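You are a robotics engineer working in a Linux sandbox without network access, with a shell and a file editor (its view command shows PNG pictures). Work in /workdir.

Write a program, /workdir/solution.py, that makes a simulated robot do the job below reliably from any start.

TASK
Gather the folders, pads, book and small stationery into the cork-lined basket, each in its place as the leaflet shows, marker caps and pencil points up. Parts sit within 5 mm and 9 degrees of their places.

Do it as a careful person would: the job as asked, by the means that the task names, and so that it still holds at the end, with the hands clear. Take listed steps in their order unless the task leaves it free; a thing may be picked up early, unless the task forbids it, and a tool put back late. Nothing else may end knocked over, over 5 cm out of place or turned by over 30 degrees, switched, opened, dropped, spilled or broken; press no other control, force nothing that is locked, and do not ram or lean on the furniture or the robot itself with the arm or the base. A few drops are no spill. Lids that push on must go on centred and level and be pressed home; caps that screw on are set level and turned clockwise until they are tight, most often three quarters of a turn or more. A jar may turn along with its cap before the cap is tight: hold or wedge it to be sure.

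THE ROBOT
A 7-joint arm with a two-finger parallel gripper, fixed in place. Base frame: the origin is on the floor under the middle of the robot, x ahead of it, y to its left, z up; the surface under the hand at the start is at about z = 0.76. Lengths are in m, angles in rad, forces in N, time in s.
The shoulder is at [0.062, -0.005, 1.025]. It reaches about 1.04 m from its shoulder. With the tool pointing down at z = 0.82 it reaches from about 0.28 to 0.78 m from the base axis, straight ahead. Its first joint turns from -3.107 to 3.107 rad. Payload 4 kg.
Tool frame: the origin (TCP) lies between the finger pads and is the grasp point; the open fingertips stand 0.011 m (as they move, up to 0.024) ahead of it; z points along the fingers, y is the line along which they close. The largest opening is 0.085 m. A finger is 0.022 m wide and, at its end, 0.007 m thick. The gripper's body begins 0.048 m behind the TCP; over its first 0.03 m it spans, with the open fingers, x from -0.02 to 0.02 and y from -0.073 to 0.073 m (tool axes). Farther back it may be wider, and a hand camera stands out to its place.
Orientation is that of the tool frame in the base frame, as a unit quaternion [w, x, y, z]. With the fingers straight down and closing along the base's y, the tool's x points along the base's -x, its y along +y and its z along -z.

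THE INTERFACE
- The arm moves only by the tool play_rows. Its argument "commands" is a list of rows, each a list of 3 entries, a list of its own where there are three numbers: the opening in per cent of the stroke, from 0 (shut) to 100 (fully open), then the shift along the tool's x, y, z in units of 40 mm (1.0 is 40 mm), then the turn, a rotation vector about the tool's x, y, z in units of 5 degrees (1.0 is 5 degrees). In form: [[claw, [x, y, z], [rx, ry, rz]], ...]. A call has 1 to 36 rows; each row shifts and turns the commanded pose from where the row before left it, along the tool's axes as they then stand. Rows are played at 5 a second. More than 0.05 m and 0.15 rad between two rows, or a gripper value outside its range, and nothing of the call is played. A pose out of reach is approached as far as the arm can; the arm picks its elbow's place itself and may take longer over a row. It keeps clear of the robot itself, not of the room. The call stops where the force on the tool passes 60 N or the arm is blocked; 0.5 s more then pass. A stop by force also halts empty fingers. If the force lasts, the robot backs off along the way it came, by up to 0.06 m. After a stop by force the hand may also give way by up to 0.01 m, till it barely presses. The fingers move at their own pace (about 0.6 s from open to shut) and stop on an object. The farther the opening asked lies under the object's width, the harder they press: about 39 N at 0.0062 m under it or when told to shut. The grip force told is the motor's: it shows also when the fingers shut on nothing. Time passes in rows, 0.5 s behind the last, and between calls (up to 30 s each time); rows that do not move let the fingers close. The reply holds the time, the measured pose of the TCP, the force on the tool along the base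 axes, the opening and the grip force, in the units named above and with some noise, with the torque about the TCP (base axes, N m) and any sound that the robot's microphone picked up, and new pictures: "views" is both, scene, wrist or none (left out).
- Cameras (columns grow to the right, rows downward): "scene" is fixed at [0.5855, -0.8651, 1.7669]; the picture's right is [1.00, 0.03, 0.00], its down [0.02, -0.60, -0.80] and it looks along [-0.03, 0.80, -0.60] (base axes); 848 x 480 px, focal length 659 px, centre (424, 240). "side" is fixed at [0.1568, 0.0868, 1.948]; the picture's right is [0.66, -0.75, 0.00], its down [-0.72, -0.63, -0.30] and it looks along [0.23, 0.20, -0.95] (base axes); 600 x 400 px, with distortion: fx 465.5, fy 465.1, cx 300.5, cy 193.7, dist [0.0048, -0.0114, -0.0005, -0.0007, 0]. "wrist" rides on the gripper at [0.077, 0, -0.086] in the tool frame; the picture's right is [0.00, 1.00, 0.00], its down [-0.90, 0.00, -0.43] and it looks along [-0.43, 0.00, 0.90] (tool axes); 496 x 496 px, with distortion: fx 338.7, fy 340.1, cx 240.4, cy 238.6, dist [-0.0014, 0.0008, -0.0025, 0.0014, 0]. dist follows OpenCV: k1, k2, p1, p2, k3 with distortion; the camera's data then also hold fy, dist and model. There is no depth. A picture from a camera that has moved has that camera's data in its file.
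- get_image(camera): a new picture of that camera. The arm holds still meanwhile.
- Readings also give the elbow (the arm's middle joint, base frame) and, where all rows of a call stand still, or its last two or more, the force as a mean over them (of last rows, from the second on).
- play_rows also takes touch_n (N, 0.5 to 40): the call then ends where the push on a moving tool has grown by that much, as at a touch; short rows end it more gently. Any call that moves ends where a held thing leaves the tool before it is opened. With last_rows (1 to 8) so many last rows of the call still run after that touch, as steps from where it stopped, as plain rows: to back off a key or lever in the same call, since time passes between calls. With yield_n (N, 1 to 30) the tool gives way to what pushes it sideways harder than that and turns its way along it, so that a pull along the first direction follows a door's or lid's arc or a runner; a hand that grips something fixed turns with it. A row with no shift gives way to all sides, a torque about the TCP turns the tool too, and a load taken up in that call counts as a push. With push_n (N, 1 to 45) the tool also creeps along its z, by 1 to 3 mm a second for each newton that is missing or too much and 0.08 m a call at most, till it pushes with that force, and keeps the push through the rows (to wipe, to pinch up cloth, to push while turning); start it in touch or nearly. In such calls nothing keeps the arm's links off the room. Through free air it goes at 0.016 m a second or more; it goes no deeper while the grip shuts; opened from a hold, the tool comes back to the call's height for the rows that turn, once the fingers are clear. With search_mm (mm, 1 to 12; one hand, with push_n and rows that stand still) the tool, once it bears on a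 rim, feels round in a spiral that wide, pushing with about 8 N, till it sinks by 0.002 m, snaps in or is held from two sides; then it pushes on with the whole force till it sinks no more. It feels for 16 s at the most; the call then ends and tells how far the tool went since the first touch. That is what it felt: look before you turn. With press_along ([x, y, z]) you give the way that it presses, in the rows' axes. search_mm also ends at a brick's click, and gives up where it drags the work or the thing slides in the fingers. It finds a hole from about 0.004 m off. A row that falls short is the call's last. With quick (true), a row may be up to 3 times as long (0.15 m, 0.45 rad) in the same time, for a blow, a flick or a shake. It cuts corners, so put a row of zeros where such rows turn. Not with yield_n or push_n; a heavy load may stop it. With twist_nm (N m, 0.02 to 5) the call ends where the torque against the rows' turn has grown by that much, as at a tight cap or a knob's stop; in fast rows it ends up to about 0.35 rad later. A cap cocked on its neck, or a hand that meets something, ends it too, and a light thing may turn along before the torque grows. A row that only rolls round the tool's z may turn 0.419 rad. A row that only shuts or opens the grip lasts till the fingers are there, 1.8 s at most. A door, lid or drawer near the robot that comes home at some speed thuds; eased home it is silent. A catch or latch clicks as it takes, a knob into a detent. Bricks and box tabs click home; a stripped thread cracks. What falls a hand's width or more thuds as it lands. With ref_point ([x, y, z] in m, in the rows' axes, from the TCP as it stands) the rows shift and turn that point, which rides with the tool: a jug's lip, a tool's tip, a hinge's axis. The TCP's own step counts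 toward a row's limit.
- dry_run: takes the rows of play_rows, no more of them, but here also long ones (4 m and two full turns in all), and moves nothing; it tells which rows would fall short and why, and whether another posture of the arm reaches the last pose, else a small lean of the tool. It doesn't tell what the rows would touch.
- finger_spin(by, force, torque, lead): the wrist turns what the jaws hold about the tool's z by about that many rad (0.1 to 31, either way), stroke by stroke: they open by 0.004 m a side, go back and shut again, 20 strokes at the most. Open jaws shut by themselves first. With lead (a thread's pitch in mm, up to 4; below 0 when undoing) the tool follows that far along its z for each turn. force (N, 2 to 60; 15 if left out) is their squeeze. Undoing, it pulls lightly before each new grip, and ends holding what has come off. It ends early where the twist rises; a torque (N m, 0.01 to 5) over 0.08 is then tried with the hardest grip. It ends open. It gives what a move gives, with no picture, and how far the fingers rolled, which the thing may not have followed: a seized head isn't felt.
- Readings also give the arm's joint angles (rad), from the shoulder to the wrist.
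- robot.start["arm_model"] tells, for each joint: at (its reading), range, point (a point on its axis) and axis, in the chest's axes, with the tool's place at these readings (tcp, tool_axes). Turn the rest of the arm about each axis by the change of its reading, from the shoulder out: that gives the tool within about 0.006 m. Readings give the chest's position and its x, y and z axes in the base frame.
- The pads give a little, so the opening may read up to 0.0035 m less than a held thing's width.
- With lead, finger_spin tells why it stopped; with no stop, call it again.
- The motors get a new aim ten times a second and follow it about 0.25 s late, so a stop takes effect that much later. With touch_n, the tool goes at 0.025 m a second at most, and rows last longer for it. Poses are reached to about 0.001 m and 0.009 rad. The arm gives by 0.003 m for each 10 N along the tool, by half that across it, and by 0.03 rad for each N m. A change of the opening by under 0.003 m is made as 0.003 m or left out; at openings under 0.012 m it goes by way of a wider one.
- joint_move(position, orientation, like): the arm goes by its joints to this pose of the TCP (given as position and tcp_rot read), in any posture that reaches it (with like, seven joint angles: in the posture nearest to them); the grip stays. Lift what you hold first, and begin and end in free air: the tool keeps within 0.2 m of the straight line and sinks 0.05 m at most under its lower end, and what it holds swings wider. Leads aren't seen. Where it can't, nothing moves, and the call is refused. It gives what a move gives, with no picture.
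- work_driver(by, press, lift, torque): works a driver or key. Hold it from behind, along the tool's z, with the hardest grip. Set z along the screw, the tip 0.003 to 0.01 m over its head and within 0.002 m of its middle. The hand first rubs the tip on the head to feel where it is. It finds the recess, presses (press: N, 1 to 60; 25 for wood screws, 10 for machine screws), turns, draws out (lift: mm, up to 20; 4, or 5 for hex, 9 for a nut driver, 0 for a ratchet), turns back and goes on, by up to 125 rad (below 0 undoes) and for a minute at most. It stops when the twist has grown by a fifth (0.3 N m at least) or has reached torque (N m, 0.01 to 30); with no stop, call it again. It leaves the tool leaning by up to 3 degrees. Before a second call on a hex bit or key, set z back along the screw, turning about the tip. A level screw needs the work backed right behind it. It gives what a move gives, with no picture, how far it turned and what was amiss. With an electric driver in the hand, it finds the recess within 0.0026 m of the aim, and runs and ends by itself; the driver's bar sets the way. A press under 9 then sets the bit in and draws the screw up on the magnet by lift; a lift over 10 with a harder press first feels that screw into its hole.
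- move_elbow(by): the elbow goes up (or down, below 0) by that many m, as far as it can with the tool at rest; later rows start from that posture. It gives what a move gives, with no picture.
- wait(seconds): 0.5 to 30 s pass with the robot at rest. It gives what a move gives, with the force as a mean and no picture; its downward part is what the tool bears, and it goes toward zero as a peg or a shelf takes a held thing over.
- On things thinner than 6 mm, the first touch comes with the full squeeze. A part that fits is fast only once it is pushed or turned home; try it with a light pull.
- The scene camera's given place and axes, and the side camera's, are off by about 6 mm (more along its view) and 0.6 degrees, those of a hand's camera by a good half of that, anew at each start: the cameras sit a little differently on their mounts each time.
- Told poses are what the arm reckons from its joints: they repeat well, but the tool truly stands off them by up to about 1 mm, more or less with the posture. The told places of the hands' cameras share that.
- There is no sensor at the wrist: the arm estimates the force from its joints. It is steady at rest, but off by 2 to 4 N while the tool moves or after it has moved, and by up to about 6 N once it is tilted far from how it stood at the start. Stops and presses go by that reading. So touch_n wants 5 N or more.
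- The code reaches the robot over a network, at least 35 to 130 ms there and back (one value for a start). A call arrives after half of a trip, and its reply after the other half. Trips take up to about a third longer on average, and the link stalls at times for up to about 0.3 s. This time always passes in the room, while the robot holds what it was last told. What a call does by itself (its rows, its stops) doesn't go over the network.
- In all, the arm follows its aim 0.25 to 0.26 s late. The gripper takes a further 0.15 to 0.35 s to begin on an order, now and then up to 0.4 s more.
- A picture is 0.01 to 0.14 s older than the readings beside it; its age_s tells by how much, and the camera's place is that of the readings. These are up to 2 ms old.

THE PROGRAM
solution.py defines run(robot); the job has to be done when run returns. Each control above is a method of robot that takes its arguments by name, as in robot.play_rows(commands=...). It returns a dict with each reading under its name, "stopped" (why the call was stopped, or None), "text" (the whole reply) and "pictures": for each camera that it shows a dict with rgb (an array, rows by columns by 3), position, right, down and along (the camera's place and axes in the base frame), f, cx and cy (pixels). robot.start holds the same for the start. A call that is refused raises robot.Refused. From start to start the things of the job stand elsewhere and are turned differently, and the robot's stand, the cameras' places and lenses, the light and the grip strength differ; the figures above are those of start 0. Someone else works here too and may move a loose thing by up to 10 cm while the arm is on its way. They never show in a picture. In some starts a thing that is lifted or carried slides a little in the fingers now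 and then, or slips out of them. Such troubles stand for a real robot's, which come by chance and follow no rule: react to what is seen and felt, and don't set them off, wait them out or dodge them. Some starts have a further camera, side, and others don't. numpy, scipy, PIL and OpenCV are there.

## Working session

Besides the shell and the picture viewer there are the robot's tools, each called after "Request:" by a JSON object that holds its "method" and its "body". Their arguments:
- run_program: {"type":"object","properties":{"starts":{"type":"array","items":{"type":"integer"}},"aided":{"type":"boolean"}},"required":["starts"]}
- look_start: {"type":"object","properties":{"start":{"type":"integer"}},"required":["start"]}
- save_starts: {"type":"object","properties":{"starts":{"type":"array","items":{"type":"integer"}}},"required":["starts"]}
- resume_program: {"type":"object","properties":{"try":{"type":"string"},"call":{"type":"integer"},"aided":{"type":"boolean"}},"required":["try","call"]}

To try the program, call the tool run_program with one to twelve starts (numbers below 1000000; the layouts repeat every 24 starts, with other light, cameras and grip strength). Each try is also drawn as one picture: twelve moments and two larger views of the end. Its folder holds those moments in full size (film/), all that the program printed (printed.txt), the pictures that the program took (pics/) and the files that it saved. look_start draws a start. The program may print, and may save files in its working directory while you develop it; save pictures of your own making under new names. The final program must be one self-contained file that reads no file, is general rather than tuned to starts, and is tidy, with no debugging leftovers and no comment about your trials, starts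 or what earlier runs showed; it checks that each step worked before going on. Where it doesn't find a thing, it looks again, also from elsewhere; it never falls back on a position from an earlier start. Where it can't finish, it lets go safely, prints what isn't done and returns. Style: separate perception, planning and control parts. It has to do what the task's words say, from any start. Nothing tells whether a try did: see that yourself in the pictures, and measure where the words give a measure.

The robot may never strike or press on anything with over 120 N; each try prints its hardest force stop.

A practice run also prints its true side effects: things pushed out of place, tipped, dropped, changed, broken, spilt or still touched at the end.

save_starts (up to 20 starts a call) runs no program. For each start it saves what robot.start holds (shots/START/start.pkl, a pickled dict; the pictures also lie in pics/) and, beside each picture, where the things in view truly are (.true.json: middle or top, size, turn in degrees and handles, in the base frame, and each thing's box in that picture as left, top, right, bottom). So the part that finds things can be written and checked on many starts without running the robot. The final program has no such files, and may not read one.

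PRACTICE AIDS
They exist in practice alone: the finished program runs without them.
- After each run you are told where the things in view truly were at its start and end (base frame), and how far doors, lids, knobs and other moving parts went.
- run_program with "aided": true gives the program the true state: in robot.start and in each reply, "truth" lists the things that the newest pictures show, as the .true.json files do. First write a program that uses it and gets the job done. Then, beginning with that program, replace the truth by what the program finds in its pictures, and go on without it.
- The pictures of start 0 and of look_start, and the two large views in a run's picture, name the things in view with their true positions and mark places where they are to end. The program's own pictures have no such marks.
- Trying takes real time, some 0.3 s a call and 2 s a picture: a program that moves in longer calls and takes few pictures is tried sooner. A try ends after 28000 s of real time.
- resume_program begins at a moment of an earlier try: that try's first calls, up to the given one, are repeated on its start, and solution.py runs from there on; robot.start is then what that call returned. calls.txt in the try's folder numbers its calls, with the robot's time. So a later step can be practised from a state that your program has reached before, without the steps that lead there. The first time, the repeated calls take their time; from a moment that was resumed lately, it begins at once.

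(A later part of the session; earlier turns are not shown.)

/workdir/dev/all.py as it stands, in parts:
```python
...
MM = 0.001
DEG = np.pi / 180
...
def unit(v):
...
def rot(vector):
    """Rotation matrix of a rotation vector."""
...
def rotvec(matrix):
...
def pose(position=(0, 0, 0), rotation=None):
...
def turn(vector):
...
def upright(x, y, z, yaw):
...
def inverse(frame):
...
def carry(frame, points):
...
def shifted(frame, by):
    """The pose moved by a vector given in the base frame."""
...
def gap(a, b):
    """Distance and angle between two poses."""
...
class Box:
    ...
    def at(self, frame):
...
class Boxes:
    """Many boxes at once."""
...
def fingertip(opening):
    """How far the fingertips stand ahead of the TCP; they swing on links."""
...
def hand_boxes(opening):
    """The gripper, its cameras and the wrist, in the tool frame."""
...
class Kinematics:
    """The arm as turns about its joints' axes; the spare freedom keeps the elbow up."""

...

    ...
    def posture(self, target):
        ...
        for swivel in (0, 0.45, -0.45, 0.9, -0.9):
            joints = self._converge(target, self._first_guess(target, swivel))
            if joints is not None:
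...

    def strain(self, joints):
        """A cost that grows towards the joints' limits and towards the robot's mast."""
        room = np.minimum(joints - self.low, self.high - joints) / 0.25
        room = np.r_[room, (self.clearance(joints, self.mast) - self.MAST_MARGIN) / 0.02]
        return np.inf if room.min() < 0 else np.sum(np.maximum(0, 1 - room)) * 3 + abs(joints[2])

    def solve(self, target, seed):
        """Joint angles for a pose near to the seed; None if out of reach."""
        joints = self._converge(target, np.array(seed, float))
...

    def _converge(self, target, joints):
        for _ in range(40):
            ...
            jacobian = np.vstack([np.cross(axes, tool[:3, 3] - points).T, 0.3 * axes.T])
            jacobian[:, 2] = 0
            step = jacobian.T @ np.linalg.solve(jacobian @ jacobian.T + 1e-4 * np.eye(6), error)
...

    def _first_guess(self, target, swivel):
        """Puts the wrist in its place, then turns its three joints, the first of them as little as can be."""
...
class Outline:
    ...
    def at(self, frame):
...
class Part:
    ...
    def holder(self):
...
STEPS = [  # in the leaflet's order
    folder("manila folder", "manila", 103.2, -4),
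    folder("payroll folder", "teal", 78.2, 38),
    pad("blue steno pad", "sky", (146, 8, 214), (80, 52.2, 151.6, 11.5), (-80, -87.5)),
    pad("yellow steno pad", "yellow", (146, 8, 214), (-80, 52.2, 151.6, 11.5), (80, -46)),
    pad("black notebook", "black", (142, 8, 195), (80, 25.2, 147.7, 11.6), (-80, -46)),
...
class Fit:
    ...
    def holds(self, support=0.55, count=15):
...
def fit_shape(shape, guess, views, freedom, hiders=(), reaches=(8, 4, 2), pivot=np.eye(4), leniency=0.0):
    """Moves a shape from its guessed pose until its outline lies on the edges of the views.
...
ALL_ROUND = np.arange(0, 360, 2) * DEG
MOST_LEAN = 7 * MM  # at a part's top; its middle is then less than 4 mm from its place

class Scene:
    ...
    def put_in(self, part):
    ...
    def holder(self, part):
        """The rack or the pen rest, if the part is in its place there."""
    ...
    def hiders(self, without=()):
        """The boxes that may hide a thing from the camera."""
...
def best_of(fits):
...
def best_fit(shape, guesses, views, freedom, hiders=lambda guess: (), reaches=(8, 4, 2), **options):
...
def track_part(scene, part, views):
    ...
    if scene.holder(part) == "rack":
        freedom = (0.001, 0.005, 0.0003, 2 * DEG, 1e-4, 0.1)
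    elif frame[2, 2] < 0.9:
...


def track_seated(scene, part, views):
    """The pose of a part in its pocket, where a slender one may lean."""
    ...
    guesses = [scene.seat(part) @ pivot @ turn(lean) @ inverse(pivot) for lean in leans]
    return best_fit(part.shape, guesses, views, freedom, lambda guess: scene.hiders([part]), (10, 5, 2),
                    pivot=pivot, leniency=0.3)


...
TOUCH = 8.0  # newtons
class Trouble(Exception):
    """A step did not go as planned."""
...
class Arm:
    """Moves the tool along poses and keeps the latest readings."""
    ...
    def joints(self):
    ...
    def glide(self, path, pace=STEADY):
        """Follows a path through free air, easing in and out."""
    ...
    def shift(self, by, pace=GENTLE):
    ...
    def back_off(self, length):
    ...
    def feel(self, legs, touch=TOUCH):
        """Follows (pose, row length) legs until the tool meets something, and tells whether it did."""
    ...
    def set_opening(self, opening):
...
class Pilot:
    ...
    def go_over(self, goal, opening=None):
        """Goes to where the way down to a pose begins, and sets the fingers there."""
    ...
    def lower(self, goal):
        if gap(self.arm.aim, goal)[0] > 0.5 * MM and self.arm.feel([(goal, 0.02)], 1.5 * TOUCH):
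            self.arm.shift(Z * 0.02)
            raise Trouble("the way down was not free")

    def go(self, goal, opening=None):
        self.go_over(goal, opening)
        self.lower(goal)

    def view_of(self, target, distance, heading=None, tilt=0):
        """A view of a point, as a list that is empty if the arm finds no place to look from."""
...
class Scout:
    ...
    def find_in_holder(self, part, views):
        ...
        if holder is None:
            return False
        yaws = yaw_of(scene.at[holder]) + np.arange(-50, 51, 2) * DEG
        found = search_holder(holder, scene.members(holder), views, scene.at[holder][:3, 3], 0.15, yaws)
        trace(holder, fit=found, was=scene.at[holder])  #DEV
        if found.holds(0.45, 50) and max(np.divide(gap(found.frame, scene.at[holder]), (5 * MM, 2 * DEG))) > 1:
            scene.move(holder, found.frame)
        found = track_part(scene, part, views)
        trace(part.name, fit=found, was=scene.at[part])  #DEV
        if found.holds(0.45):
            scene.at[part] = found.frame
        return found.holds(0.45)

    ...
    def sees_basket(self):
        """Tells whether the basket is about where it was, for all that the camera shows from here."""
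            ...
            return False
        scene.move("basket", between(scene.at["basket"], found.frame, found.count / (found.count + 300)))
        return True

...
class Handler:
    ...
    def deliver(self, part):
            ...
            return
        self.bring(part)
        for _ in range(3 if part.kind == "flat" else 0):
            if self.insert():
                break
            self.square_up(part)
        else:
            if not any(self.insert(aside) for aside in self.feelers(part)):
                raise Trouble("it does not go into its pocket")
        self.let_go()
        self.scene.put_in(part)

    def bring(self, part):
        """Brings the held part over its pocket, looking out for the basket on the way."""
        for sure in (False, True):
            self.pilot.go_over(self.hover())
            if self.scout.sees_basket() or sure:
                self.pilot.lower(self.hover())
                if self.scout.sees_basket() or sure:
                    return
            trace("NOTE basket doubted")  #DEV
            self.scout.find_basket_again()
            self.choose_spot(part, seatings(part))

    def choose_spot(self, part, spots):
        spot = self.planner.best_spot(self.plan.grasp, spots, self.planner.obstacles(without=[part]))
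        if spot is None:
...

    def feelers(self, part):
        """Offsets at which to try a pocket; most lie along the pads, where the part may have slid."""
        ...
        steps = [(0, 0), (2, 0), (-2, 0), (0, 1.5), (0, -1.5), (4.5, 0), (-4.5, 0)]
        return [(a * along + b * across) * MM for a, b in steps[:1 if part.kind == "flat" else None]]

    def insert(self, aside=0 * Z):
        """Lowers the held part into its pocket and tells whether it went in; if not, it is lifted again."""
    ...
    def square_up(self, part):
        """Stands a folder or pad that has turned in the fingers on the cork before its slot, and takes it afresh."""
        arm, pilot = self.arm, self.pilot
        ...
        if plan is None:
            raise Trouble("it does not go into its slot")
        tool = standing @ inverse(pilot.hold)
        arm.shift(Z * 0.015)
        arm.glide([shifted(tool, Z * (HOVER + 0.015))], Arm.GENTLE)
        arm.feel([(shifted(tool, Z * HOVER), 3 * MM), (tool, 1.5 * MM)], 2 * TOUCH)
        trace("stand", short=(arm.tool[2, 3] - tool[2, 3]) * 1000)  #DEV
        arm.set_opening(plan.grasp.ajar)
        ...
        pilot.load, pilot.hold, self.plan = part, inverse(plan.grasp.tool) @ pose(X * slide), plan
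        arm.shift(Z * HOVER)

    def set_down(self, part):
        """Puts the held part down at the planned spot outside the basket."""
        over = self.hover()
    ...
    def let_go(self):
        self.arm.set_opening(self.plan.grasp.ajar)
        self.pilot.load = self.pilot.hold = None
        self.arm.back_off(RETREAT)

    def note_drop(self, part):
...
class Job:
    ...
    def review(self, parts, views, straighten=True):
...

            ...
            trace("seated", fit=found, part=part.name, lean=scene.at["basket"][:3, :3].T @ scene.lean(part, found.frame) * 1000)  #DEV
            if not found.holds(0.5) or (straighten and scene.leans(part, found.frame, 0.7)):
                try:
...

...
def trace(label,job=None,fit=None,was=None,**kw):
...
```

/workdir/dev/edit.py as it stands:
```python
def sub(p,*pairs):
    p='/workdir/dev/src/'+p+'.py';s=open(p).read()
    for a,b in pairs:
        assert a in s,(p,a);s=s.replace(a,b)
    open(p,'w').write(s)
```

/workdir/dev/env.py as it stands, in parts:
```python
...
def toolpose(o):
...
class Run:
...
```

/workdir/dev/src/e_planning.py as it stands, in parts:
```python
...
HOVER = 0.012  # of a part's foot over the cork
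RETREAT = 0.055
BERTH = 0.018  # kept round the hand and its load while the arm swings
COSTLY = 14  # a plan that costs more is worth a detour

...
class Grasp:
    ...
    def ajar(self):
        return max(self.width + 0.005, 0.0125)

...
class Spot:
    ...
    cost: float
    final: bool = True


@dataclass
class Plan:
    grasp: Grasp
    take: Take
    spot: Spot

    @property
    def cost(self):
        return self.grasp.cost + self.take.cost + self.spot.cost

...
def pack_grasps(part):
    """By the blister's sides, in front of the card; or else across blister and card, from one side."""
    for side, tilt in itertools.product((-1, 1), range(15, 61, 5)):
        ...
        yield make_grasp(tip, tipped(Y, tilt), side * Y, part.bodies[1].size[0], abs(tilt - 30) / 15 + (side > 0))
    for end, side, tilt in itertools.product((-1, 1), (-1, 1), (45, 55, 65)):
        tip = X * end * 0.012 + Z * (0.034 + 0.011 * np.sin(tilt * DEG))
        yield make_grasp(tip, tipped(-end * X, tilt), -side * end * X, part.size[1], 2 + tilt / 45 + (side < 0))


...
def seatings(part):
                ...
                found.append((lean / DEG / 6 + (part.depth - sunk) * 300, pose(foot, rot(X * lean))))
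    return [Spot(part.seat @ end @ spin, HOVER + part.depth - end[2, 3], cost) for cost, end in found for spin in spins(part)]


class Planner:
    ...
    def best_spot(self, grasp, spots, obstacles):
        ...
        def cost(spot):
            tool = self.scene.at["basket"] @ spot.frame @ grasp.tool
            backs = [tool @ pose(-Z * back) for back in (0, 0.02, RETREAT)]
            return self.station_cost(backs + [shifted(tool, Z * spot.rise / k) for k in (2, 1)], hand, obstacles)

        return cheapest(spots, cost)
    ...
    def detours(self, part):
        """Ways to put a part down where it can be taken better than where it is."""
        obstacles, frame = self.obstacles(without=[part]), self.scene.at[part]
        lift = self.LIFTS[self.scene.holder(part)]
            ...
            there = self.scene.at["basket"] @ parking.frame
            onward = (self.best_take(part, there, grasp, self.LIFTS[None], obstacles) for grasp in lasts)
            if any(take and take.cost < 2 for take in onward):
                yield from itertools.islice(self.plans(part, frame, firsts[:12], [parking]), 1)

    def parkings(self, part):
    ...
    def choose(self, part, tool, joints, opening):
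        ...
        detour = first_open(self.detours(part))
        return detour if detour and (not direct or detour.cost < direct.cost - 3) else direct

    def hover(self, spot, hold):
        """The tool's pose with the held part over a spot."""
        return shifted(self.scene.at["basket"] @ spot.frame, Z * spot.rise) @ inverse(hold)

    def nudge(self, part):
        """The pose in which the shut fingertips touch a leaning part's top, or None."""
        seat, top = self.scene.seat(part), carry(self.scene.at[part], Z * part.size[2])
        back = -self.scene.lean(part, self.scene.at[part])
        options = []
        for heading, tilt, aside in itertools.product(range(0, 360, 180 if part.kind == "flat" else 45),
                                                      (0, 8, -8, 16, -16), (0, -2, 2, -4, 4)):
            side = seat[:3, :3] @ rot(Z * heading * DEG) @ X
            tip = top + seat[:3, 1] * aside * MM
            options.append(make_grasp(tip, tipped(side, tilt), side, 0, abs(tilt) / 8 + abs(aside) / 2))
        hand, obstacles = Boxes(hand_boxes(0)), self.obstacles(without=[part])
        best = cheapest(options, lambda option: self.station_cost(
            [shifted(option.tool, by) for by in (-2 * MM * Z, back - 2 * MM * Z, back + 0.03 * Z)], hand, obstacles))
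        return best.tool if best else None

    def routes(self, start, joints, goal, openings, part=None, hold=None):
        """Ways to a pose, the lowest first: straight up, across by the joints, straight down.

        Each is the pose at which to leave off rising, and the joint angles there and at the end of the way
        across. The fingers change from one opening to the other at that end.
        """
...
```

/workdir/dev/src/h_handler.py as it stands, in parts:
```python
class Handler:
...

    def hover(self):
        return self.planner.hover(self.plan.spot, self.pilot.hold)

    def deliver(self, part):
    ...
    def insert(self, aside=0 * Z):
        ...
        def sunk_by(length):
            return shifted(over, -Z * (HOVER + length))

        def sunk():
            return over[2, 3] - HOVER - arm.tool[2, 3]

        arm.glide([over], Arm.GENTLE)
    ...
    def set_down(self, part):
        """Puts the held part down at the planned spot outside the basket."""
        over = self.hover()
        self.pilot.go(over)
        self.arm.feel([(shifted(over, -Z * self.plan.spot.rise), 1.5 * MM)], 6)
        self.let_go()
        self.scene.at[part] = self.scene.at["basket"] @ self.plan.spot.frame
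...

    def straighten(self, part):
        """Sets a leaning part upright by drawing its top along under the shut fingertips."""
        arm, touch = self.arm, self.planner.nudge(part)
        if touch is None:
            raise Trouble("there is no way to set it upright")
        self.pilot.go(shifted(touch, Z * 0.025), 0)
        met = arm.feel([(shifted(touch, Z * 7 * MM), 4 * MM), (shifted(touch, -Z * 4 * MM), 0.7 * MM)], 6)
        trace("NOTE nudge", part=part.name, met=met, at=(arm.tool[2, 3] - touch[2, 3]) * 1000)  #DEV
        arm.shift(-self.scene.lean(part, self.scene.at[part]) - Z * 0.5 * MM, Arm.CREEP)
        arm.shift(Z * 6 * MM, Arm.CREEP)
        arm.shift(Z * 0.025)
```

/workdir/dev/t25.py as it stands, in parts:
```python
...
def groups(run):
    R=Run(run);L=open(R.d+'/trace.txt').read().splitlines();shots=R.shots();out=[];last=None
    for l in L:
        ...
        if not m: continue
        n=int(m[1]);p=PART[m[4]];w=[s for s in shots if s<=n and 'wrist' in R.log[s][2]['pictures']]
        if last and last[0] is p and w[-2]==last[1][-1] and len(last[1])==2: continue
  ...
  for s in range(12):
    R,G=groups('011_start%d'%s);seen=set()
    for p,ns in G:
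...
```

```bash
cd /workdir/dev; cat > t27.py <<'EOF'
from t25 import *
import collections
neg=collections.defaultdict(list);pos=collections.defaultdict(list)
for s in range(0,12,2):
    R,G=groups('011_start%d'%s);L=open(R.d+'/trace.txt').read().splitlines()
    ns=sorted({int(l[:4]) for l in L if ' seated ' in l and int(l[:4]) in R.shots()})[:20]
    for n in ns:
        sc=R.scene(n);cur=R.part(n)
        if cur is None or 'wrist' not in R.log[n][2]['pictures']: continue
        sc.put_in(cur);v=R.view(n);i=STEPS.index(cur)
        f=track_seated(sc,cur,[v]);pos[cur.name].append(round(f.support,2))
        for p in STEPS[i+1:i+3]:
            f=track_seated(sc,p,[v])
            if f.count>=15: neg[p.name].append(round(f.support,2))
for p in STEPS: print('%-17s pos'%p.name,sorted(map(float,pos[p.name]))[:6],'neg',sorted(map(float,neg[p.name]))[-4:])
EOF
python3 t27.py
```

```text
manila folder     pos [0.62, 0.84, 0.84, 0.85, 0.85, 0.93] neg []
payroll folder    pos [0.49, 0.76, 0.76, 0.78, 0.83, 0.86] neg [0.29, 0.35, 0.37, 0.49]
blue steno pad    pos [0.51, 0.63, 0.63, 0.66, 0.68, 0.73] neg [0.34, 0.35, 0.38, 0.83]
yellow steno pad  pos [0.59, 0.63, 0.64, 0.69, 0.73, 0.78] neg [0.3, 0.31, 0.32, 0.96]
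black notebook    pos [0.61, 0.62, 0.64, 0.64, 0.64, 0.64] neg [0.63, 0.64, 0.71, 0.73]
red notebook      pos [0.63, 0.63, 0.67, 0.73, 0.74, 0.74] neg [0.43, 0.45, 0.48, 0.65]
battery pack      pos [0.64, 0.82, 0.82, 0.83, 0.86] neg [0.25, 0.32, 0.33, 0.36]
book              pos [0.37, 0.58, 0.58, 0.59, 0.63, 0.65] neg [0.23, 0.29, 0.32, 0.37]
left pencil       pos [0.78, 0.78, 0.8, 0.81, 0.84, 0.84] neg [0.17, 0.17, 0.21, 0.22]
right pencil      pos [0.74, 0.79, 0.8, 0.82, 0.83, 0.83] neg [0.27, 0.28, 0.3, 0.31]
red marker        pos [0.68, 0.69, 0.72, 0.76, 0.8, 0.81] neg [0.18, 0.21, 0.21, 0.23]
green marker      pos [0.54, 0.62, 0.64, 0.75, 0.78, 0.92] neg [0.22, 0.22, 0.24, 0.26]
blue marker       pos [0.53, 0.77, 0.77, 0.78, 0.83, 0.84] neg [0.21, 0.22, 0.24, 0.28]
yellow stapler    pos [0.89, 0.9, 0.91, 0.91, 0.93, 0.95] neg [0.28, 0.28, 0.28, 0.34]
red stapler       pos [0.75, 0.81, 0.82, 0.84, 0.85, 0.91] neg [0.39, 0.4, 0.4, 0.4]
teal charger      pos [0.82, 0.86, 0.86, 0.87, 0.87, 0.9] neg [0.37, 0.38, 0.38, 0.4]
grey charger      pos [0.86, 0.88, 0.88, 0.89] neg [0.34, 0.35, 0.37, 0.38]
glue stick        pos [0.93, 0.94, 0.95, 0.96] neg []
pink cube         pos [0.91, 0.92] neg [0.07, 0.09, 0.09, 0.1]
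staple box        pos [0.86, 0.98] neg [0.31, 0.33, 0.34, 0.37]
```

```bash
cd /workdir; python3 - <<'EOF'
import re,glob,collections
d=collections.defaultdict(list)
for f in glob.glob('runs/011_*/trace.txt'):
    rev=False
    for l in open(f):
        if '====' in l: rev='review' in l or rev
        m=re.match(r' *(\d+) (seated|inspect) sup (\S+) n (\d+) part (.*) lean',l)
        if m: d[m[5],m[2][0]+('R' if rev and m[2]=='seated' else '')].append((float(m[3]),int(m[4])))
for p in sorted({k[0] for k in d}):
    if 'pencil' in p: continue
    print('%-17s'%p,' | '.join('%s %s n>=%d'%(k,sorted(x[0] for x in d[p,k])[:3],min(x[1] for x in d[p,k])) for k in ('s','sR','i') if d[p,k]))
EOF
```

```text
battery pack      s [0.64, 0.68, 0.68] n>=74 | sR [0.62, 0.63, 0.63] n>=61
black notebook    s [0.34, 0.42, 0.44] n>=7 | sR [0.66, 0.69, 0.69] n>=97 | i [0.5, 0.63, 0.64] n>=210
blue marker       s [0.53, 0.71, 0.71] n>=78 | sR [0.66, 0.67, 0.68] n>=58
blue steno pad    s [0.42, 0.48, 0.5] n>=15 | sR [0.69, 0.7, 0.72] n>=81 | i [0.69, 0.7, 0.71] n>=201
book              s [0.58, 0.61, 0.62] n>=85 | sR [0.23, 0.65, 0.7] n>=12 | i [0.8] n>=179
glue stick        s [0.85, 0.86, 0.9] n>=31 | sR [0.72, 0.74, 0.75] n>=26
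green marker      s [0.54, 0.63, 0.64] n>=77 | sR [0.58, 0.6, 0.61] n>=57 | i [0.7, 0.74] n>=61
grey charger      s [0.83, 0.85, 0.86] n>=47 | sR [0.81, 0.82, 0.84] n>=23
manila folder     s [0.62, 0.63, 0.73] n>=24 | sR [0.73, 0.75, 0.75] n>=94 | i [0.77, 0.77, 0.78] n>=115
payroll folder    s [0.51, 0.64, 0.69] n>=22 | sR [0.8, 0.8, 0.82] n>=99 | i [0.85, 0.85, 0.86] n>=120
pink cube         s [0.89, 0.89, 0.89] n>=60 | sR [0.81, 0.86, 0.92] n>=38
red marker        s [0.68, 0.69, 0.7] n>=78 | sR [0.71, 0.72, 0.73] n>=49 | i [0.72, 0.75, 0.76] n>=72
red notebook      s [0.63, 0.63, 0.67] n>=75 | sR [0.64, 0.71, 0.75] n>=55 | i [0.77, 0.81, 0.82] n>=200
red stapler       s [0.6, 0.72, 0.75] n>=50 | sR [0.76, 0.8, 0.81] n>=41
staple box        s [0.86, 0.87, 0.89] n>=66 | sR [0.78, 0.79, 0.9] n>=34
teal charger      s [0.71, 0.8, 0.82] n>=46 | sR [0.82, 0.84, 0.91] n>=19
yellow stapler    s [0.85, 0.86, 0.89] n>=37 | sR [0.85, 0.88, 0.89] n>=36
yellow steno pad  s [0.03, 0.07, 0.09] n>=5 | sR [0.25, 0.77, 0.8] n>=21 | i [0.66, 0.67, 0.72] n>=202
```

```bash
cd /workdir/dev; cat > t28.py <<'EOF'
from env import *
import re,collections
cases=[]
for s in range(12):
    R=Run('011_start%d'%s);first=R.scene(R.marks[0]+1);seen=set()
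    for k in sorted(k for k in R.snap if isinstance(k,tuple) and k[1] in('track','near')):
        p=R.part(k[0])
        if p.kind!='flat' or (p,k[1]) in seen: continue
        seen.add((p,k[1]));sc=R.scene(k[0]);sc.at[p]=first.at[p];t=nearest(R.reading(k[0]),carry(first.at[p],p.middle))
        cases.append((s,k,p,sc,R.view(k[0]),t))
for fr in eval(sys.argv[1]):
    E=[]
    for s,k,p,sc,v,t in cases:
        f=fit_shape(p.shape,sc.at[p],[v],fr,sc.hiders([p]),(14,7,3,2),leniency=.3);d=inverse(sc.at[p])@f.frame
        E.append([*(carry(inverse(f.frame),t['centre'])-p.middle)*1000,np.degrees(rotvec(d)[0]),np.degrees(rotvec(d)[2]),f.support,(carry(d,Z*p.size[2])*1000)[1],t['tilt'],k[1]=='near',p.size[0]>.2])
    E=np.array(E)
    for near in (0,1):
        e=E[(E[:,8]==near)&(E[:,9]==0)];print(fr,'near' if near else 'far ','rms',np.sqrt((e[:,[0,1,2,3,4,6]]**2).mean(0)).round(2),'max',np.abs(e[:,[0,1,2,3,4,6]]).max(0).round(1),'sup',np.percentile(e[:,5],[0,10,50]).round(2),'tilts',e[:,7].max())
EOF
python3 t28.py "[(0.001, 0.005, 0.0003, 2*DEG, 1e-4, 0.1),(0.0006, 0.001, 0.0003, 2*DEG, 1e-4, 0.03),(0.0004, 0.0005, 0.0003, 2*DEG, 1e-4, 0.01),(0.0003, 0.0002, 0.0003, 2*DEG, 1e-4, 0.01)]" | cut -c1-220
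```

```text
(0.001, 0.005, 0.0003, 0.03490658503988659, 0.0001, 0.1) far  rms [1.15 3.01 0.44 1.69 0.13 0.55] max [ 2.6 10.1  1.3  6.   0.3  1. ] sup [0.5  0.55 0.6 ] tilts 0.0
(0.001, 0.005, 0.0003, 0.03490658503988659, 0.0001, 0.1) near rms [1.22 3.52 0.67 2.08 0.13 0.55] max [ 2.9 13.5  2.8  8.3  0.3  1.3] sup [0.32 0.47 0.54] tilts 0.0
(0.0006, 0.001, 0.0003, 0.03490658503988659, 0.0001, 0.03) far  rms [1.2  0.64 0.31 0.15 0.13 0.54] max [3.2 1.6 0.5 0.3 0.3 1. ] sup [0.52 0.55 0.61] tilts 0.0
(0.0006, 0.001, 0.0003, 0.03490658503988659, 0.0001, 0.03) near rms [1.07 0.62 0.31 0.16 0.14 0.55] max [2.9 1.5 0.6 0.4 0.3 1.3] sup [0.41 0.51 0.55] tilts 0.0
(0.0004, 0.0005, 0.0003, 0.03490658503988659, 0.0001, 0.01) far  rms [1.15 0.63 0.33 0.15 0.13 0.55] max [3.  1.6 0.5 0.3 0.4 1. ] sup [0.52 0.55 0.61] tilts 0.0
(0.0004, 0.0005, 0.0003, 0.03490658503988659, 0.0001, 0.01) near rms [1.12 0.61 0.31 0.15 0.14 0.56] max [3.  1.5 0.6 0.4 0.3 1.3] sup [0.41 0.5  0.54] tilts 0.0
(0.0003, 0.0002, 0.0003, 0.03490658503988659, 0.0001, 0.01) far  rms [1.1  0.63 0.33 0.16 0.13 0.54] max [3.  1.6 0.5 0.3 0.3 1. ] sup [0.52 0.55 0.6 ] tilts 0.0
(0.0003, 0.0002, 0.0003, 0.03490658503988659, 0.0001, 0.01) near rms [1.12 0.62 0.32 0.16 0.14 0.56] max [2.9 1.5 0.6 0.4 0.3 1.3] sup [0.41 0.5  0.54] tilts 0.0
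```

```bash
cd /workdir/dev; cp -r src src_v2; python3 - <<'EOF'
from edit import sub
# kinematics
sub('b_robot',
('"""The arm as turns about its joints\' axes; the spare freedom keeps the elbow up."""','"""The arm as turns about its joints\' axes."""'),
('joints = self._converge(target, self._first_guess(target, swivel))','joints = self._converge(target, self._first_guess(target, swivel), held=[2])'),
('''        """A cost that grows towards the joints' limits and towards the robot's mast."""''','''        """A cost that grows towards the joints' limits, the robot's mast, a low elbow and a straight wrist."""'''),
('''        return np.inf if room.min() < 0 else np.sum(np.maximum(0, 1 - room)) * 3 + abs(joints[2])
''','''        if room.min() < 0:
            return np.inf
        return np.sum(np.maximum(0, 1 - room)) * 3 + abs(joints[2]) + max(0, 1 - abs(joints[5]) / 0.2)
'''),
('''        """Joint angles for a pose near to the seed; None if out of reach."""''','''        """Joint angles for a pose, with the least change from the seed, as rows give them; None if out of reach."""'''),
('def _converge(self, target, joints):','def _converge(self, target, joints, held=()):'),
('jacobian[:, 2] = 0','jacobian[:, list(held)] = 0'))
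# perception
sub('d3_scene',
('freedom = (0.001, 0.005, 0.0003, 2 * DEG, 1e-4, 0.1)','freedom = (0.0005, 0.001, 0.0003, 2 * DEG, 1e-4, 0.03)'),
('MOST_LEAN = 7 * MM  # at a part\'s top; its middle is then less than 4 mm from its place','MOST_LEAN = 6.5 * MM  # at a part\'s top; its middle is then some 3.5 mm from its place'),
('''    return best_fit(part.shape, guesses, views, freedom, lambda guess: scene.hiders([part]), (10, 5, 2),
                    pivot=pivot, leniency=0.3)
''','''    hiders = scene.hiders([part])
    fits = [fit_shape(part.shape, guess, views, freedom, hiders, (10, 5, 2), pivot, 0.3) for guess in guesses]
    return best_of(fit for fit in fits if np.linalg.norm(scene.lean(part, fit.frame)) < 0.02)


def shows_seated(part, fit):
    """An empty pocket lends the outline of a small part more support than that of a slender one."""
    return fit.holds(0.6 if part.kind == "small" else 0.42)
'''))
sub('g_scout',
('''                if found.holds(0.45):
                    scene.at[part] = found.frame if''','''                if shows_seated(part, found):
                    scene.at[part] = found.frame if'''),
('found.count / (found.count + 300)','found.count / (found.count + 900)'))
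sub('i_job',('if not found.holds(0.5) or (straighten','if not shows_seated(part, found) or (straighten'))
# planning
sub('e_planning',
('''    final: bool = True

''','''    final: bool = True
    bow: float = 0.0  # how far the hand leans forward above a far spot, to keep the wrist within reach

    def raised(self, height):
        return shifted(self.frame, Z * height) @ turn(X * self.bow * height / self.rise)

    def withdrawn(self, grasp, length):
        """The tool's pose as it backs away from the part."""
        tool = self.frame @ grasp.tool @ pose(-Z * length)
        return pose(tool[:3, 3], rot(X * self.bow * length / RETREAT) @ tool[:3, :3])

'''),
('''    for end, side, tilt in itertools.product((-1, 1), (-1, 1), (45, 55, 65)):
        tip = X * end * 0.012 + Z * (0.034 + 0.011 * np.sin(tilt * DEG))
        yield make_grasp(tip, tipped(-end * X, tilt), -side * end * X, part.size[1], 2 + tilt / 45 + (side < 0))
''','''    for end, side, tilt in itertools.product((-1, 1), (-1, 1), range(5, 66, 10)):
        tip, cost = X * end * 0.012 * min(1, tilt / 45) + Z * 0.042, 3 + abs(tilt - 45) / 25 + (side < 0)
        yield make_grasp(tip, tipped(-end * X, tilt), -side * end * X, part.size[1], cost)
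'''),
('"""By the blister\'s sides, in front of the card; or else across blister and card, from one side."""','"""By the blister\'s sides, in front of the card; or else across blister and card."""'),
('''    return [Spot(part.seat @ end @ spin, HOVER + part.depth - end[2, 3], cost) for cost, end in found for spin in spins(part)]
''','''    spots = [Spot(part.seat @ end @ spin, HOVER + part.depth - end[2, 3], cost)
             for cost, end in found for spin in spins(part)]
    if part.kind == "flat":
        spots += [replace(spot, cost=spot.cost + bow / 2, bow=bow * DEG) for spot in spots[:6] for bow in (2.5, 5)]
    return spots
'''),
('''            tool = self.scene.at["basket"] @ spot.frame @ grasp.tool
            backs = [tool @ pose(-Z * back) for back in (0, 0.02, RETREAT)]
            return self.station_cost(backs + [shifted(tool, Z * spot.rise / k) for k in (2, 1)], hand, obstacles)
''','''            tools = [spot.withdrawn(grasp, back) for back in (0, 0.02, RETREAT)]
            tools += [spot.raised(spot.rise / k) @ grasp.tool for k in (2, 1)]
            return self.station_cost(self.scene.at["basket"] @ np.array(tools), hand, obstacles)
'''),
('''        """Ways to put a part down where it can be taken better than where it is."""
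''','''        """Ways to put a part down where it can be taken better than where it is, at the cost of both legs."""
        if part.kind == "flat" or self.scene.holder(part) == "pen rest":
            return
'''),
('''            onward = (self.best_take(part, there, grasp, self.LIFTS[None], obstacles) for grasp in lasts)
            if any(take and take.cost < 2 for take in onward):
                yield from itertools.islice(self.plans(part, frame, firsts[:12], [parking]), 1)
''','''            onward = ((grasp, self.best_take(part, there, grasp, self.LIFTS[None], obstacles)) for grasp in lasts)
            cost = next((grasp.cost + take.cost for grasp, take in onward if take and take.cost < 2), None)
            if cost is not None:
                yield from itertools.islice(self.plans(part, frame, firsts[:12], [replace(parking, cost=cost)]), 1)
'''),
('return detour if detour and (not direct or detour.cost < direct.cost - 3) else direct','return detour if detour and (not direct or detour.cost < direct.cost) else direct'),
('''    def hover(self, spot, hold):
        """The tool's pose with the held part over a spot."""
        return shifted(self.scene.at["basket"] @ spot.frame, Z * spot.rise) @ inverse(hold)
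''','''    def hover(self, spot, hold, lowered=0.0):
        """The tool's pose with the held part over a spot."""
        return self.scene.at["basket"] @ spot.raised(spot.rise - lowered) @ inverse(hold)
'''))
s=open('src/e_planning.py').read()
a=s.index('    def nudge(self, part):');b=s.index('    def routes(')
s=s[:a]+'''    def nudge(self, part):
        """The tool's pose with one fingertip on a leaning part's top, and the shift that sets the part upright.

        The farther a part leans, the farther its foot has slid the other way, and the top must get over the foot.
        """
        seat, top = self.scene.seat(part), carry(self.scene.at[part], Z * part.size[2])
        lean = self.scene.lean(part, self.scene.at[part])
        back = -lean - unit(lean) * max(0, np.linalg.norm(lean) - 6 * MM) / 2
        options = []
        for heading, tilt, aside in itertools.product(range(90, 450, 180 if part.kind == "flat" else 45),
                                                      (0, 8, -8, 16, -16, 24, -24), (0, -3, 3, -6, 6, -8, 8)):
            side = seat[:3, :3] @ rot(Z * heading * DEG) @ X
            touch = make_grasp(top, tipped(side, tilt), side, NARROW, abs(tilt) / 8 + abs(aside) / 3)
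            options.append(replace(touch, tool=touch.tool @ pose((aside * MM, NARROW / 2 + 3.5 * MM, 0))))
        hand, obstacles = Boxes(hand_boxes(NARROW)), self.obstacles(without=[part])
        best = cheapest(options, lambda option: self.station_cost(
            [shifted(option.tool, by) for by in (-MM * Z, back - MM * Z, back + 0.025 * Z, 0.025 * Z)], hand, obstacles))
        return (best.tool, back) if best else None

'''+s[b:]
s=s.replace('''RETREAT = 0.055
''','''RETREAT = 0.055
NARROW = 0.0125  # the least opening to which the fingers go directly
''').replace('max(self.width + 0.005, 0.0125)','max(self.width + 0.005, NARROW)')
open('src/e_planning.py','w').write(s)
s=open('src/h_handler.py').read()
a=s.index('    def straighten(self, part):')
s=s[:a]+'''    def straighten(self, part):
        """Sets a leaning part upright by drawing its top along under a fingertip."""
        arm, nudge = self.arm, self.planner.nudge(part)
        if nudge is None:
            raise Trouble("there is no way to set it upright")
        touch, back = nudge
        self.pilot.go(shifted(touch, Z * 0.025), NARROW)
        met = arm.feel([(shifted(touch, Z * 7 * MM), 4 * MM), (shifted(touch, -Z * 4 * MM), 0.7 * MM)], 6)
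        trace("NOTE nudge", part=part.name, met=met, at=(arm.tool[2, 3] - touch[2, 3]) * 1000)  #DEV
        if met:
            arm.shift(-Z * 2.5 * MM, Arm.CREEP)
        arm.shift(back, Arm.CREEP)
        arm.shift(Z * 8 * MM, Arm.CREEP)
        arm.shift(Z * 0.02)


'''
open('src/h_handler.py','w').write(s)
sub('h_handler',
('''    def hover(self):
        return self.planner.hover(self.plan.spot, self.pilot.hold)
''','''    def hover(self, lowered=0.0):
        return self.planner.hover(self.plan.spot, self.pilot.hold, lowered)
'''),
('''            return shifted(over, -Z * (HOVER + length))
''','''            return shifted(self.hover(HOVER + length), aside)
'''),
('''            return over[2, 3] - HOVER - arm.tool[2, 3]
''','''            return ((over - arm.tool) @ self.pilot.hold)[2, 3] - HOVER
'''),
('''        over = self.hover()
        self.pilot.go(over)
        self.arm.feel([(shifted(over, -Z * self.plan.spot.rise), 1.5 * MM)], 6)
''','''        self.pilot.go(self.hover())
        self.arm.feel([(self.hover(self.plan.spot.rise), 1.5 * MM)], 6)
'''))
EOF
grep -n "back_off\|RETREAT" src/*.py
```

```text
src/e_planning.py:13:RETREAT = 0.055
src/e_planning.py:55:        return pose(tool[:3, 3], rot(X * self.bow * length / RETREAT) @ tool[:3, :3])
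src/e_planning.py:248:            tools = [spot.withdrawn(grasp, back) for back in (0, 0.02, RETREAT)]
src/f_control.py:88:    def back_off(self, length):
src/h_handler.py:154:        self.arm.back_off(RETREAT)
```

```bash
cd /workdir/dev; python3 - <<'EOF'
from env import *
R=Run('011_start2');p=STEPS[0];B=R.scene(70).at['basket'];g=carry(B@p.seat,p.middle)
for n in range(33,68):
    c,k,o=R.log[n];ts=[t for t in things(o) if 'manila' in t['name'] or t['name']=='folder']
    if not ts: ts=[nearest(o,np.array(o['position'])-Z*.1)] if 'position' in o else []
    if 'position' in o and ts:
        t=ts[0];T=toolpose(o)
        print(n,c[:5],'w %.1f'%(o['grip_width']*1000),'in tool',np.round(carry(inverse(T),t['centre'])*1000,1),'seat',np.round(B[:3,:3].T@(t['centre']-g)*1000,1),t['tilt'],np.round(o['wrist_force'],1),(o['stopped'] or '')[:18],round(o['time'],1))
EOF
```

```text
33 play_ w 20.0 in tool [-50.8  -0.5 134. ] seat [-374.6 -124.4   -1.7] 2 [-0.6 -0.6  0.3]  82.9
34 play_ w 20.0 in tool [-50.7  -0.7  99. ] seat [-374.6 -124.4   -1.7] 2 [-0.7 -0.1  0.9]  86.2
35 play_ w 5.9 in tool [-50.9  -0.2  99. ] seat [-374.6 -124.4   -1.7] 2 [-0.9 -0.1  0.8]  87.6
36 play_ w 5.9 in tool [-58.7  -0.6 112.8] seat [-374.6 -124.4   28.3] 2 [ 0.7  0.8 -1.6]  90.2
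37 play_ w 5.9 in tool [-58.6  -0.3 113.8] seat [-374.6 -124.3  222.3] 2 [ 0.2 -0.1 -3.4]  93.4
38 joint w 5.9 in tool [-59.4  -0.2 115.3] seat [  -7.  -150.   219.3] 1 [-2.7 -1.2 -1.7]  96.9
40 play_ w 5.9 in tool [-59.5   3.8 116.1] seat [-0.7 -4.4 50.3] 2 [-2.3 -1.7  0.5] stopped in row 13: 107.4
41 play_ w 5.9 in tool [-60.    3.5 115.9] seat [-0.7 -4.4 70.3] 1 [-1.8 -1.6 -1.8]  109.2
43 play_ w 5.9 in tool [-59.6   2.6 115.1] seat [ -3.8 -53.9 104.3] 1 [-1.9 -0.2 -2.2]  111.3
44 joint w 5.9 in tool [-59.8   2.5 115.4] seat [  51.4 -218.8  175.4] 5 [-1.5 -0.1 -1.5]  116.6
46 joint w 5.9 in tool [-59.7   2.3 115.1] seat [ -60.4 -219.7  175.4] 5 [ 0.  -0.2 -2. ]  118.4
48 joint w 5.9 in tool [-59.5   1.6 115.5] seat [ -3.  -51.8  64.3] 1 [-1.8 -1.8 -1.2]  124.7
50 play_ w 6.3 in tool [-59.5  10.7 115.1] seat [  0.7 -12.9  42.3] 6 [-2.1 -0.6 -2.1]  127.9
52 play_ w 6.7 in tool [-58.8  13.3 114.6] seat [  1.4 -13.6  43.3] 6 [-3.6 -2.6 -1.4]  129.7
53 play_ w 6.7 in tool [-59.1  14.1 114.5] seat [ -0.  -13.6  17.3] 7 [-3.2 -0.8  1.2] stopped in row 20: 134.4
54 play_ w 6.7 in tool [-60.1  13.6 114.3] seat [ -0.  -13.6  18.3] 7 [-3.  -1.1 -2.3]  135.8
55 play_ w 6.7 in tool [-59.7  14.2 114.5] seat [ -0.  -13.6  17.3] 7 [-3.2 -1.3  0. ] stopped in row 7:  137.8
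56 play_ w 6.7 in tool [-59.7  13.2 115.3] seat [  0.7 -12.9  41.3] 6 [-3.2 -1.8 -2.7]  139.9
57 play_ w 5.9 in tool [-60.3   2.7 115.8] seat [ 0.  -2.3 56.3] 1 [-1.9 -0.8 -2. ]  142.0
58 play_ w 5.9 in tool [-60.6   3.1 116. ] seat [ -0.  -15.   55.3] 1 [-1.8 -1.  -2. ]  143.7
59 play_ w 5.9 in tool [-60.6   2.7 115.2] seat [ -0.  -15.   51.3] 1 [-1.8 -1.5  1.1] stopped in row 8:  145.9
60 play_ w 12.9 in tool [-61.1   1.3 116.1] seat [ -0.  -13.6  50.3] 2 [-1.8 -1.   1. ]  147.3
61 play_ w 12.9 in tool [-136.8   -2.    87.9] seat [  0.7 -10.1  50.3] 3 [-0.5 -0.2  1.3]  153.0
62 play_ w 5.9 in tool [-136.2   -0.    86.9] seat [  1.4 -12.2  51.3] 1 [-0.9  0.3  1.6]  154.4
64 play_ w 5.9 in tool [-136.6   -0.6   86.9] seat [  1.4 -12.2  64.3] 0 [-1.2 -0.2 -2.1]  156.4
65 play_ w 5.9 in tool [-136.1    0.4   87.9] seat [ 1.4 -0.9 63.3] 1 [-0.7 -0.1 -2.1]  158.0
66 play_ w 5.9 in tool [-136.8   -0.1   87.5] seat [ 2.2 -0.2  4.3] 1 [ 0.5  0.5 -0.7]  165.7
67 play_ w 12.9 in tool [-135.9    1.3   90.7] seat [ 3.6 -1.6  1.3] 1 [-0.9 -0.4  1. ]  167.1
```

```bash
cd /workdir/dev; python3 - <<'EOF'
from edit import sub
sub('f_control',('''    def back_off(self, length):
        self.glide([self.aim @ pose(-Z * length)], self.GENTLE)

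''',''))
sub('h_handler',
('''        self.arm.set_opening(self.plan.grasp.ajar)
        self.pilot.load = self.pilot.hold = None
        self.arm.back_off(RETREAT)
''','''        grasp, spot = self.plan.grasp, self.plan.spot
        self.arm.set_opening(grasp.ajar)
        self.pilot.load = self.pilot.hold = None
        self.arm.glide([self.arm.aim @ inverse(spot.withdrawn(grasp, 0)) @ spot.withdrawn(grasp, RETREAT)], Arm.GENTLE)
'''),
('''        self.bring(part)
        for _ in range(3 if part.kind == "flat" else 0):
            if self.insert():
                break
            self.square_up(part)
        else:
            if not any(self.insert(aside) for aside in self.feelers(part)):
                raise Trouble("it does not go into its pocket")
        self.let_go()
''','''        hovers = self.bring(part)
        if part.kind == "flat":
            inserted = (hovers and self.insert()) or any(self.square_up(part) and self.insert() for _ in range(3))
        else:
            inserted = hovers and any(self.insert(aside) for aside in self.feelers())
        if not inserted:
            raise Trouble("it does not go into its pocket")
        self.let_go()
'''),
('''        """Brings the held part over its pocket, looking out for the basket on the way."""
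        for sure in (False, True):
            self.pilot.go_over(self.hover())
            if self.scout.sees_basket() or sure:
                self.pilot.lower(self.hover())
                if self.scout.sees_basket() or sure:
                    return
''','''        """Brings the held part over its pocket, looking out for the basket on the way.

        Tells whether it hangs free there; it does not if it has slid far down in the fingers.
        """
        for sure in (False, True):
            self.pilot.go_over(self.hover())
            if self.scout.sees_basket() or sure:
                free = self.pilot.lower(self.hover())
                if not free and self.arm.aim[2, 3] > self.hover()[2, 3] + 0.04:
                    raise Trouble("the way down was not free")
                if self.scout.sees_basket() or sure:
                    return free
'''),
('''    def feelers(self, part):''','''    def feelers(self):'''),
('''for a, b in steps[:1 if part.kind == "flat" else None]]''','''for a, b in steps]'''),
('''        """Stands a folder or pad that has turned in the fingers on the cork before its slot, and takes it afresh."""''',
'''        """Stands a folder or pad that has slid in the fingers on the cork before its slot, and takes it afresh.

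        Tells whether there was room for that.
        """'''),
('''            raise Trouble("it does not go into its slot")
        tool = standing @ inverse(pilot.hold)
        arm.shift(Z * 0.015)
        arm.glide([shifted(tool, Z * (HOVER + 0.015))], Arm.GENTLE)
        arm.feel([(shifted(tool, Z * HOVER), 3 * MM), (tool, 1.5 * MM)], 2 * TOUCH)
''','''            return False
        tool = standing @ inverse(pilot.hold)
        arm.shift(Z * 0.012)
        arm.glide([shifted(tool, Z * (arm.aim[2, 3] - tool[2, 3]))], Arm.GENTLE)
        arm.feel([(tool, 1.5 * MM)], 2 * TOUCH)
'''),
('''        arm.shift(Z * HOVER)

''','''        arm.shift(Z * HOVER)
        return True

'''))
sub('f_control',
('''        if gap(self.arm.aim, goal)[0] > 0.5 * MM and self.arm.feel([(goal, 0.02)], 1.5 * TOUCH):
            self.arm.shift(Z * 0.02)
            raise Trouble("the way down was not free")
''','''        """Goes straight down to a pose and tells whether the way was free; if not, it backs off a little."""
        met = gap(self.arm.aim, goal)[0] > 0.5 * MM and self.arm.feel([(goal, 0.02)], 1.25 * TOUCH)
        if met:
            self.arm.shift(Z * HOVER)
        return not met
'''),
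('''        self.lower(goal)

''','''        if not self.lower(goal):
            raise Trouble("the way down was not free")

'''))
EOF
python3 build.py; (python3 jit.py 104 109 119 129 105 > /tmp/ja.txt 2>&1 &) ; python3 jit.py 0 1 2 3 8 9 10 | cut -c1-250
```

```text
0 34s 
1 55s DETOUR yellow stapler 9.9 (g4.0 t2.4 s3.5) 21s; yellow stapler 3.5 (g1.8 t0.0 s1.7)
2 38s 
3 36s DETOUR battery pack 8.0 (g4.2 t0.0 s3.8) 2s; battery pack 1.2 (g0.3 t0.4 s0.4); yellow stapler 12.9 (g5.7 t2.1 s5.1)
8 46s 
9 266s payroll folder NO PLAN 28s; blue steno pad NO PLAN 13s; yellow steno pad NO PLAN 8s; black notebook NO PLAN 6s; red notebook NO PLAN 5s; battery pack NO PLAN 2s; book NO PLAN 6s; left pencil NO PLAN 2s; right pencil NO PLAN 2s; red marker NO P
10 33s 
```

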